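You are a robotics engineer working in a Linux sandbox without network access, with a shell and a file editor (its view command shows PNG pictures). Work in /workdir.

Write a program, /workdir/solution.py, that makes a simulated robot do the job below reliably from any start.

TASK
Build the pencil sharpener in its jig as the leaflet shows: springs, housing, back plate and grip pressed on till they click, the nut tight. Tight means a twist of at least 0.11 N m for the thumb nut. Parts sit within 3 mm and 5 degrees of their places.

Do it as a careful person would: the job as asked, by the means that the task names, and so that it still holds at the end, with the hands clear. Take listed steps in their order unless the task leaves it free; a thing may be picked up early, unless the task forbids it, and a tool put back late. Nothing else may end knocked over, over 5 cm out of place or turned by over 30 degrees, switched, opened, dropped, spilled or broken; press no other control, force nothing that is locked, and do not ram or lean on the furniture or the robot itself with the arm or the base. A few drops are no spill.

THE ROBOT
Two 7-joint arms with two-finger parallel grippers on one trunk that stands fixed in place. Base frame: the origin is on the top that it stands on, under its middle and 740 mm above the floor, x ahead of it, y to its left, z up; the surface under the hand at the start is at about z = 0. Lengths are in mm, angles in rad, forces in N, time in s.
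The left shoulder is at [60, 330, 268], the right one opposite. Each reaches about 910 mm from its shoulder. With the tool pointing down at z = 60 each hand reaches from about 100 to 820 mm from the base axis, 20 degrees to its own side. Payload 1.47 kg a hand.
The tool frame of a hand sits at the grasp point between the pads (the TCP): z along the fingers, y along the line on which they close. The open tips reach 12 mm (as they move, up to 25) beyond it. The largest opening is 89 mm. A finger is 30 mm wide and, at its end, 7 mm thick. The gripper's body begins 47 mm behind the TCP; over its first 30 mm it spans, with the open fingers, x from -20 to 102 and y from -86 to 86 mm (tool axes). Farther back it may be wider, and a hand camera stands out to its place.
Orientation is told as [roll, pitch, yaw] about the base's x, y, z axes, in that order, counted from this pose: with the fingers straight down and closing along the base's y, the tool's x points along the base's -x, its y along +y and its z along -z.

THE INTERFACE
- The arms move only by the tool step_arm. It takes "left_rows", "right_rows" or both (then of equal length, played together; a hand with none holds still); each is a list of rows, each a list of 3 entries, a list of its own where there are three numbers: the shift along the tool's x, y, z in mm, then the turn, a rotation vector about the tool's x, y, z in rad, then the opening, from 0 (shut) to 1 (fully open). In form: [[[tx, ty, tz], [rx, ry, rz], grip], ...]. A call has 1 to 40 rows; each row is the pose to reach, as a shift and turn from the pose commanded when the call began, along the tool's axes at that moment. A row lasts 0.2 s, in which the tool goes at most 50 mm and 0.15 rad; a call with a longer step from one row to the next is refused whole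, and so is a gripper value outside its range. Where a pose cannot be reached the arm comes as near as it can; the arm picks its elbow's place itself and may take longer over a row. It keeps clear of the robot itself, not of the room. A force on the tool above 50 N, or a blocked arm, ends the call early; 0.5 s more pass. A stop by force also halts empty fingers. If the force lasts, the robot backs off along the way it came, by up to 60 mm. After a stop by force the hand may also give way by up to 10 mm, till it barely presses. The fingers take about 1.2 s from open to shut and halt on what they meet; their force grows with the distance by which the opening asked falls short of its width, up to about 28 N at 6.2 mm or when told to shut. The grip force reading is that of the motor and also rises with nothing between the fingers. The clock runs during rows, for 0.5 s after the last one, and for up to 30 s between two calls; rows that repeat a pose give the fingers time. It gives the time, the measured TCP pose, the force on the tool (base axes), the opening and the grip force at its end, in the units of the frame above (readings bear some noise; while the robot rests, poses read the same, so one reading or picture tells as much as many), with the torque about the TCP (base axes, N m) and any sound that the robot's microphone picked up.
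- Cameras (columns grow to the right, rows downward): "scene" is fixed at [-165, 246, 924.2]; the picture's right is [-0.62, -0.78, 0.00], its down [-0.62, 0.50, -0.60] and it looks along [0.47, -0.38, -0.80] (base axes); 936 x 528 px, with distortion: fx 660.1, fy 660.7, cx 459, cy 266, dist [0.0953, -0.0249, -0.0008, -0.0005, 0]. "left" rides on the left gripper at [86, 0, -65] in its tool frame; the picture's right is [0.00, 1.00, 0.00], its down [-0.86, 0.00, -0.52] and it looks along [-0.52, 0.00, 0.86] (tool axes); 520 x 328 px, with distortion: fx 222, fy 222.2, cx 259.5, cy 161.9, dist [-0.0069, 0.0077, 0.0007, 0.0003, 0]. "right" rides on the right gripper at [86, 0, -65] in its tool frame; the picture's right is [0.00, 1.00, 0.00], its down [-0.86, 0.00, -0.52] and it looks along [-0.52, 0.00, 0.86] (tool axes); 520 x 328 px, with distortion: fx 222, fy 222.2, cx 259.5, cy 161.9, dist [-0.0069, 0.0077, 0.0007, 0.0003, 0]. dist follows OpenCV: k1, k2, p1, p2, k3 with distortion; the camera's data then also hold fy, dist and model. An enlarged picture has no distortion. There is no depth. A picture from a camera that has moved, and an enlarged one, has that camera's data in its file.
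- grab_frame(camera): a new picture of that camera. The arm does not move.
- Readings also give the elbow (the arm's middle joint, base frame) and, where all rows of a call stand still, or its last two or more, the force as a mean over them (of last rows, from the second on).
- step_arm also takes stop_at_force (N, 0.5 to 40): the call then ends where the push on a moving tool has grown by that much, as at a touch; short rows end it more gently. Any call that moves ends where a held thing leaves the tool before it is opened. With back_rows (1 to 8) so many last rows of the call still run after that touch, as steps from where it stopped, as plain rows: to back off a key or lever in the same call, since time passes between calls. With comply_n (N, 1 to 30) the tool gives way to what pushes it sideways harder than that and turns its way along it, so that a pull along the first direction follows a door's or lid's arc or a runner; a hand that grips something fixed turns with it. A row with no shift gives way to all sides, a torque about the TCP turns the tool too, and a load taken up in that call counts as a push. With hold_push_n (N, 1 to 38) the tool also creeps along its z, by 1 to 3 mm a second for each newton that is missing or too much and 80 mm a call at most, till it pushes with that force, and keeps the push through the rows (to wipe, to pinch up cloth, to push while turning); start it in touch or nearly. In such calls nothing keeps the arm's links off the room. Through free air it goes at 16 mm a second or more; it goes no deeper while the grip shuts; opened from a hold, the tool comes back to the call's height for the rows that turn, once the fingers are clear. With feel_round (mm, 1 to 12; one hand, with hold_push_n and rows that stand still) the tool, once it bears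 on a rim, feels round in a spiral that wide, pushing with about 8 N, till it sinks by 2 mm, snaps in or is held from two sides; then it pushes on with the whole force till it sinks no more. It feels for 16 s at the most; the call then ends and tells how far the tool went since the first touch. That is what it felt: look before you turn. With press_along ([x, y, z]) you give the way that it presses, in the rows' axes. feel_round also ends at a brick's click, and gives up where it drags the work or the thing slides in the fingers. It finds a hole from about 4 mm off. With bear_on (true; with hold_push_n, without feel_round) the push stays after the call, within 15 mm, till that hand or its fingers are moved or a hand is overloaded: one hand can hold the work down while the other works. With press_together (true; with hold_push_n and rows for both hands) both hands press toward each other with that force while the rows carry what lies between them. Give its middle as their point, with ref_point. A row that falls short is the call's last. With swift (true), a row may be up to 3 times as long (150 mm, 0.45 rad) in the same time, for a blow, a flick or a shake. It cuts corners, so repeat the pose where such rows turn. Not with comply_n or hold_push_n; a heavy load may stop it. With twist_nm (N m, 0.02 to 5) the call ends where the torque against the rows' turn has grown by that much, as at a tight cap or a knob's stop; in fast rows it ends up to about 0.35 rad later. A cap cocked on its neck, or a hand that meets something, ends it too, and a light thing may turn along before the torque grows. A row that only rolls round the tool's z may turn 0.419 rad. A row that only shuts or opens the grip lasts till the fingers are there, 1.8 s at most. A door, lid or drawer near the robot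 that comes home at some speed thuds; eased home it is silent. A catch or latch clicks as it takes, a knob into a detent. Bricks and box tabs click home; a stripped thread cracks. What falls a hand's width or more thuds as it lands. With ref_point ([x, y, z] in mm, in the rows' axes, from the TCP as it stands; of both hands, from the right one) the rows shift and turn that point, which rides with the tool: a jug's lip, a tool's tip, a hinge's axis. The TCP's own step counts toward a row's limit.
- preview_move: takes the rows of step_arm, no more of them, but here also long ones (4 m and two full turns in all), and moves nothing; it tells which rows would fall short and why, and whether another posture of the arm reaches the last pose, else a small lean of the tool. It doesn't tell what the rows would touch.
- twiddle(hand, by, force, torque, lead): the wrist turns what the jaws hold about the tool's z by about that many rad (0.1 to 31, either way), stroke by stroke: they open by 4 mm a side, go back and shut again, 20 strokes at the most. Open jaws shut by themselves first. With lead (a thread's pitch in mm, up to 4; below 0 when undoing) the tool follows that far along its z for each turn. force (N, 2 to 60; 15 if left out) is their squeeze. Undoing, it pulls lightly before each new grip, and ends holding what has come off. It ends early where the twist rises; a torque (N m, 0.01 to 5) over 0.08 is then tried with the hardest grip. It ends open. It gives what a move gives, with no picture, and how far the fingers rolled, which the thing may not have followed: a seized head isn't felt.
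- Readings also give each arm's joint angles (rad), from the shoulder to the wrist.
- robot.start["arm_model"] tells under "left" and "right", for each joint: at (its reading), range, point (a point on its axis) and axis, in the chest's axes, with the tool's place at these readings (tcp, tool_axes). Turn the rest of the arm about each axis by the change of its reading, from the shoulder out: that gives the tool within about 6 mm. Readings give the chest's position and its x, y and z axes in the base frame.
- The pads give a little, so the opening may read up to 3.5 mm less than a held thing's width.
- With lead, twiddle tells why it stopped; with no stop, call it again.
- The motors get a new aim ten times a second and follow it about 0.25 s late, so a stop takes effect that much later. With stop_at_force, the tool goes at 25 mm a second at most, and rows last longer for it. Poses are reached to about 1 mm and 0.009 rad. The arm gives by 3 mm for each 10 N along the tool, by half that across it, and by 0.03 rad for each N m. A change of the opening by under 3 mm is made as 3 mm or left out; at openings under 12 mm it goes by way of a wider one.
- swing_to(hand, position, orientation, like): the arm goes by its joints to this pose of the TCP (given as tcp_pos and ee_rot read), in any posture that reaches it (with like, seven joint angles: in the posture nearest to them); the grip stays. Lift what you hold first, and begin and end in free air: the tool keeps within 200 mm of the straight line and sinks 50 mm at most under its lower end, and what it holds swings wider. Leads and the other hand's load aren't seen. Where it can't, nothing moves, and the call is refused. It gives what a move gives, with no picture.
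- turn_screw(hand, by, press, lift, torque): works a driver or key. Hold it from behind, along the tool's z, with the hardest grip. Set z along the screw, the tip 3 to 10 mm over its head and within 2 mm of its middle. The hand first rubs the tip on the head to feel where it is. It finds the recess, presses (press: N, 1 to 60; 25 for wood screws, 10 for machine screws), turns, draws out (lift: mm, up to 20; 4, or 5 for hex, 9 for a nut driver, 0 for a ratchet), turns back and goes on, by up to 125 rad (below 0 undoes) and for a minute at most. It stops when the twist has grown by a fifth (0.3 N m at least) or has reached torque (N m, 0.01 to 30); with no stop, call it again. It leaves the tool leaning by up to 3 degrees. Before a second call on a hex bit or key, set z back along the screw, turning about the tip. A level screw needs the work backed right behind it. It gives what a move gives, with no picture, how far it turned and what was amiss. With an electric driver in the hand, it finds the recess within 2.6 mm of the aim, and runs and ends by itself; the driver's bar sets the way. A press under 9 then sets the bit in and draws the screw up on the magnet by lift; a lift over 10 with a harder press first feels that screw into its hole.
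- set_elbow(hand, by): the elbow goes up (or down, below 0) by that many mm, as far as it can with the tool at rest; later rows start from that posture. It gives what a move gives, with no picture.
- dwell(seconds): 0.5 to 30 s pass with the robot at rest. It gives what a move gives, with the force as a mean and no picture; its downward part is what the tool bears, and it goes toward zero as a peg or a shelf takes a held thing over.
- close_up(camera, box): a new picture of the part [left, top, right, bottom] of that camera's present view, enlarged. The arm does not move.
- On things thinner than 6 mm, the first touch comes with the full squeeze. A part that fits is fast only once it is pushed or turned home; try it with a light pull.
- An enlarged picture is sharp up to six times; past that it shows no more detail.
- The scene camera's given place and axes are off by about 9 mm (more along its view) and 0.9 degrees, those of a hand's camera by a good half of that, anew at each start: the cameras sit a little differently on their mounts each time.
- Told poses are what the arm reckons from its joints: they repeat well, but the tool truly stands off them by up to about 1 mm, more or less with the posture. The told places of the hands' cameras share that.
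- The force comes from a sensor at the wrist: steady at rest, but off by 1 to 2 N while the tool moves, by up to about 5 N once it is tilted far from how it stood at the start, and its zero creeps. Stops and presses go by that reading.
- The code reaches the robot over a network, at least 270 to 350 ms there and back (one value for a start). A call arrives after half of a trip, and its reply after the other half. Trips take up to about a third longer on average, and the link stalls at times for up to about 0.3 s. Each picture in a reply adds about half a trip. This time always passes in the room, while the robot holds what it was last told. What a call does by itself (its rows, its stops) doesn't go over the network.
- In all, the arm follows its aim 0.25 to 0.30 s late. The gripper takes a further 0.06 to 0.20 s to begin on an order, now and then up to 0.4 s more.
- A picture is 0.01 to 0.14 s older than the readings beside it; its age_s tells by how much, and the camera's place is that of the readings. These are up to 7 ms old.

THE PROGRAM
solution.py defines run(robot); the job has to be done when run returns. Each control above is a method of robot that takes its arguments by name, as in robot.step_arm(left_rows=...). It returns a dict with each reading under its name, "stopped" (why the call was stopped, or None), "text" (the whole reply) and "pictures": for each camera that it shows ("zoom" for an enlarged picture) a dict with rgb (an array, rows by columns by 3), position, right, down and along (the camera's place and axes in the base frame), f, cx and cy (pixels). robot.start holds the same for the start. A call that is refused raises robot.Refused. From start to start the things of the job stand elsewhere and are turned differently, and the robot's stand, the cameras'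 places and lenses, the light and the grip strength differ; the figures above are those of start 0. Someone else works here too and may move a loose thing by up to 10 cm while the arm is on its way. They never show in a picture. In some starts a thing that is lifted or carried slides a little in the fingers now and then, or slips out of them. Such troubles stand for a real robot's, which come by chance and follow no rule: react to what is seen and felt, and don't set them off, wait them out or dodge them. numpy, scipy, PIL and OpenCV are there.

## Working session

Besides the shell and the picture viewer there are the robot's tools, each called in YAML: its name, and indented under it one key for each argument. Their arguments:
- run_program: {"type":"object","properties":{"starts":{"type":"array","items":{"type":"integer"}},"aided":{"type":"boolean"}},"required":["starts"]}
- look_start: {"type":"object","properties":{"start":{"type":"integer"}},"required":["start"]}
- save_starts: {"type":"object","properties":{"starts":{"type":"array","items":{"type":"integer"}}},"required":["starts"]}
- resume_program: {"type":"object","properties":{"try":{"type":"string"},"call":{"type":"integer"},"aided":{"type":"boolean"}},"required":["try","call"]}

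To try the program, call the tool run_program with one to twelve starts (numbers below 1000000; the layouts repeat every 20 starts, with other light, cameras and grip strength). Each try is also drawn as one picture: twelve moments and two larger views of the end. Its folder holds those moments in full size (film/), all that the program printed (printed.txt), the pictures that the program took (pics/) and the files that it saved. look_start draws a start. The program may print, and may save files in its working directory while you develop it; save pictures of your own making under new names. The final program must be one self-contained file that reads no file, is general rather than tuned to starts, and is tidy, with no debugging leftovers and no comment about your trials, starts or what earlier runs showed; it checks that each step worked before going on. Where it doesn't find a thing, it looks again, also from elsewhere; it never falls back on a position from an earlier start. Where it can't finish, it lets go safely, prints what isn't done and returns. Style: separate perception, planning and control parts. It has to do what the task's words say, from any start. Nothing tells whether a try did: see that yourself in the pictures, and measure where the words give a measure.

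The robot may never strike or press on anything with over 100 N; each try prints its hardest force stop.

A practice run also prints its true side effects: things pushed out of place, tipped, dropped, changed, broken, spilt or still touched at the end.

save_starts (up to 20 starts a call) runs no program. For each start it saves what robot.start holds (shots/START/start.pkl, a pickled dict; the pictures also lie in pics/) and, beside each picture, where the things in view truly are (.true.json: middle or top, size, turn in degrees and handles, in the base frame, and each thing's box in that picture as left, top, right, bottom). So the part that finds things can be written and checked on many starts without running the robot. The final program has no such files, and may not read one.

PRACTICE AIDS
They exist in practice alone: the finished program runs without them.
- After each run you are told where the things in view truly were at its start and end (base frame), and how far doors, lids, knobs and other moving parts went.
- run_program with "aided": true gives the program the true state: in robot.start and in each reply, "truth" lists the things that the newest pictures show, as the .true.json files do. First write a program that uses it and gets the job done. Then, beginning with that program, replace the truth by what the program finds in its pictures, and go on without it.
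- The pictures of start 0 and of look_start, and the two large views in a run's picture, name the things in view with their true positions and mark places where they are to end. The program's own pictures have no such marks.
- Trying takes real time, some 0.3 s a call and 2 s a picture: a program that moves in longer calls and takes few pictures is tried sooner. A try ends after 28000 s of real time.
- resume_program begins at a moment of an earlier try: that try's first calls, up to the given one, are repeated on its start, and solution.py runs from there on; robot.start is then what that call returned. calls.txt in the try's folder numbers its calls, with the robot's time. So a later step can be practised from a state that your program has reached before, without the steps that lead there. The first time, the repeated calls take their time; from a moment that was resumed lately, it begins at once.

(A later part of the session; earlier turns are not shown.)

View /tmp/ends2.png

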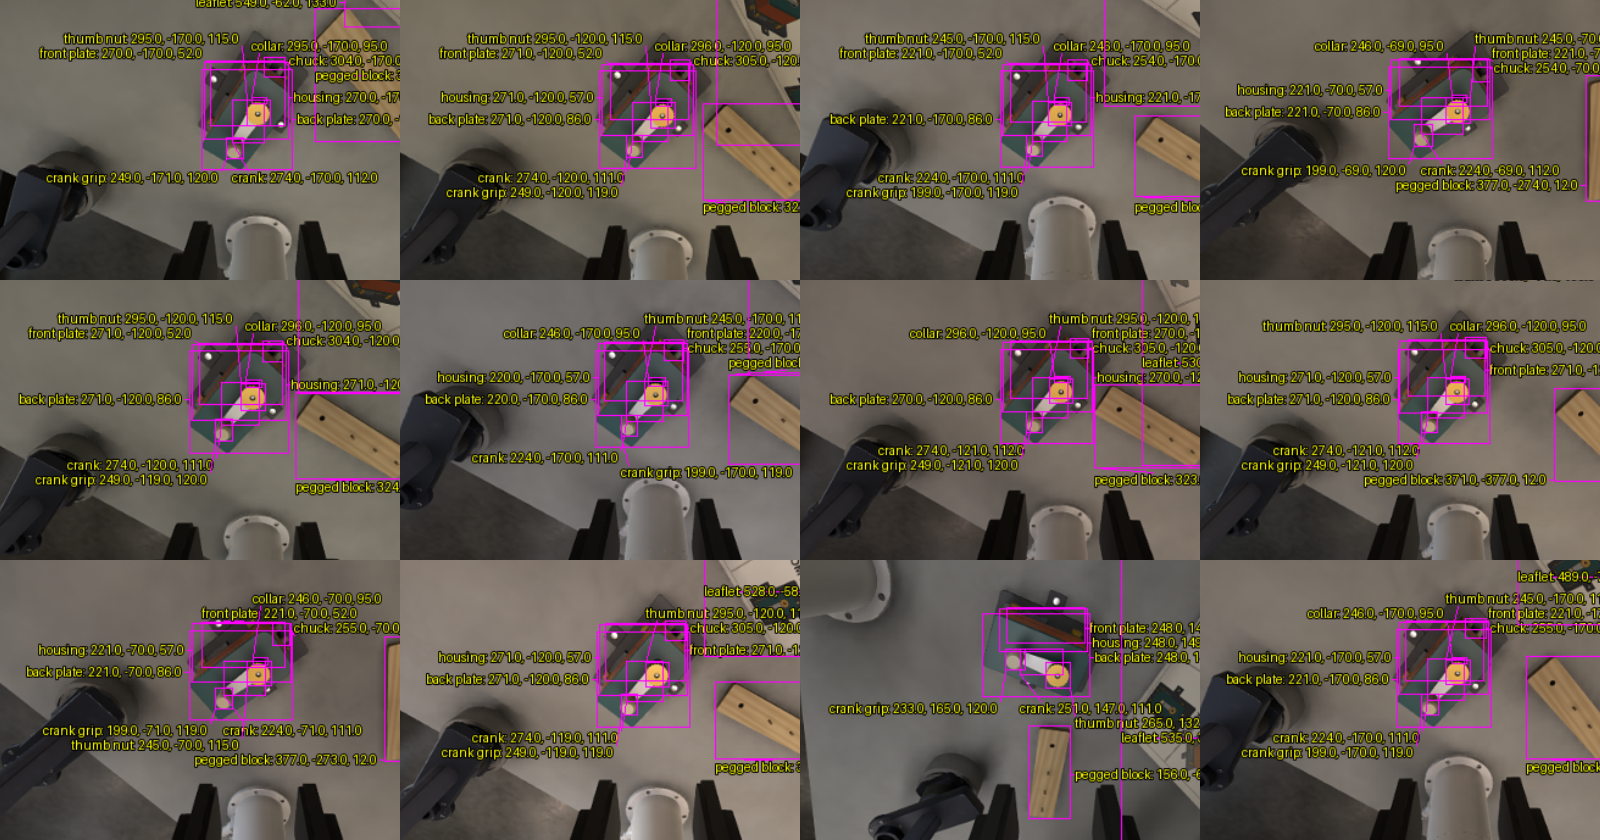

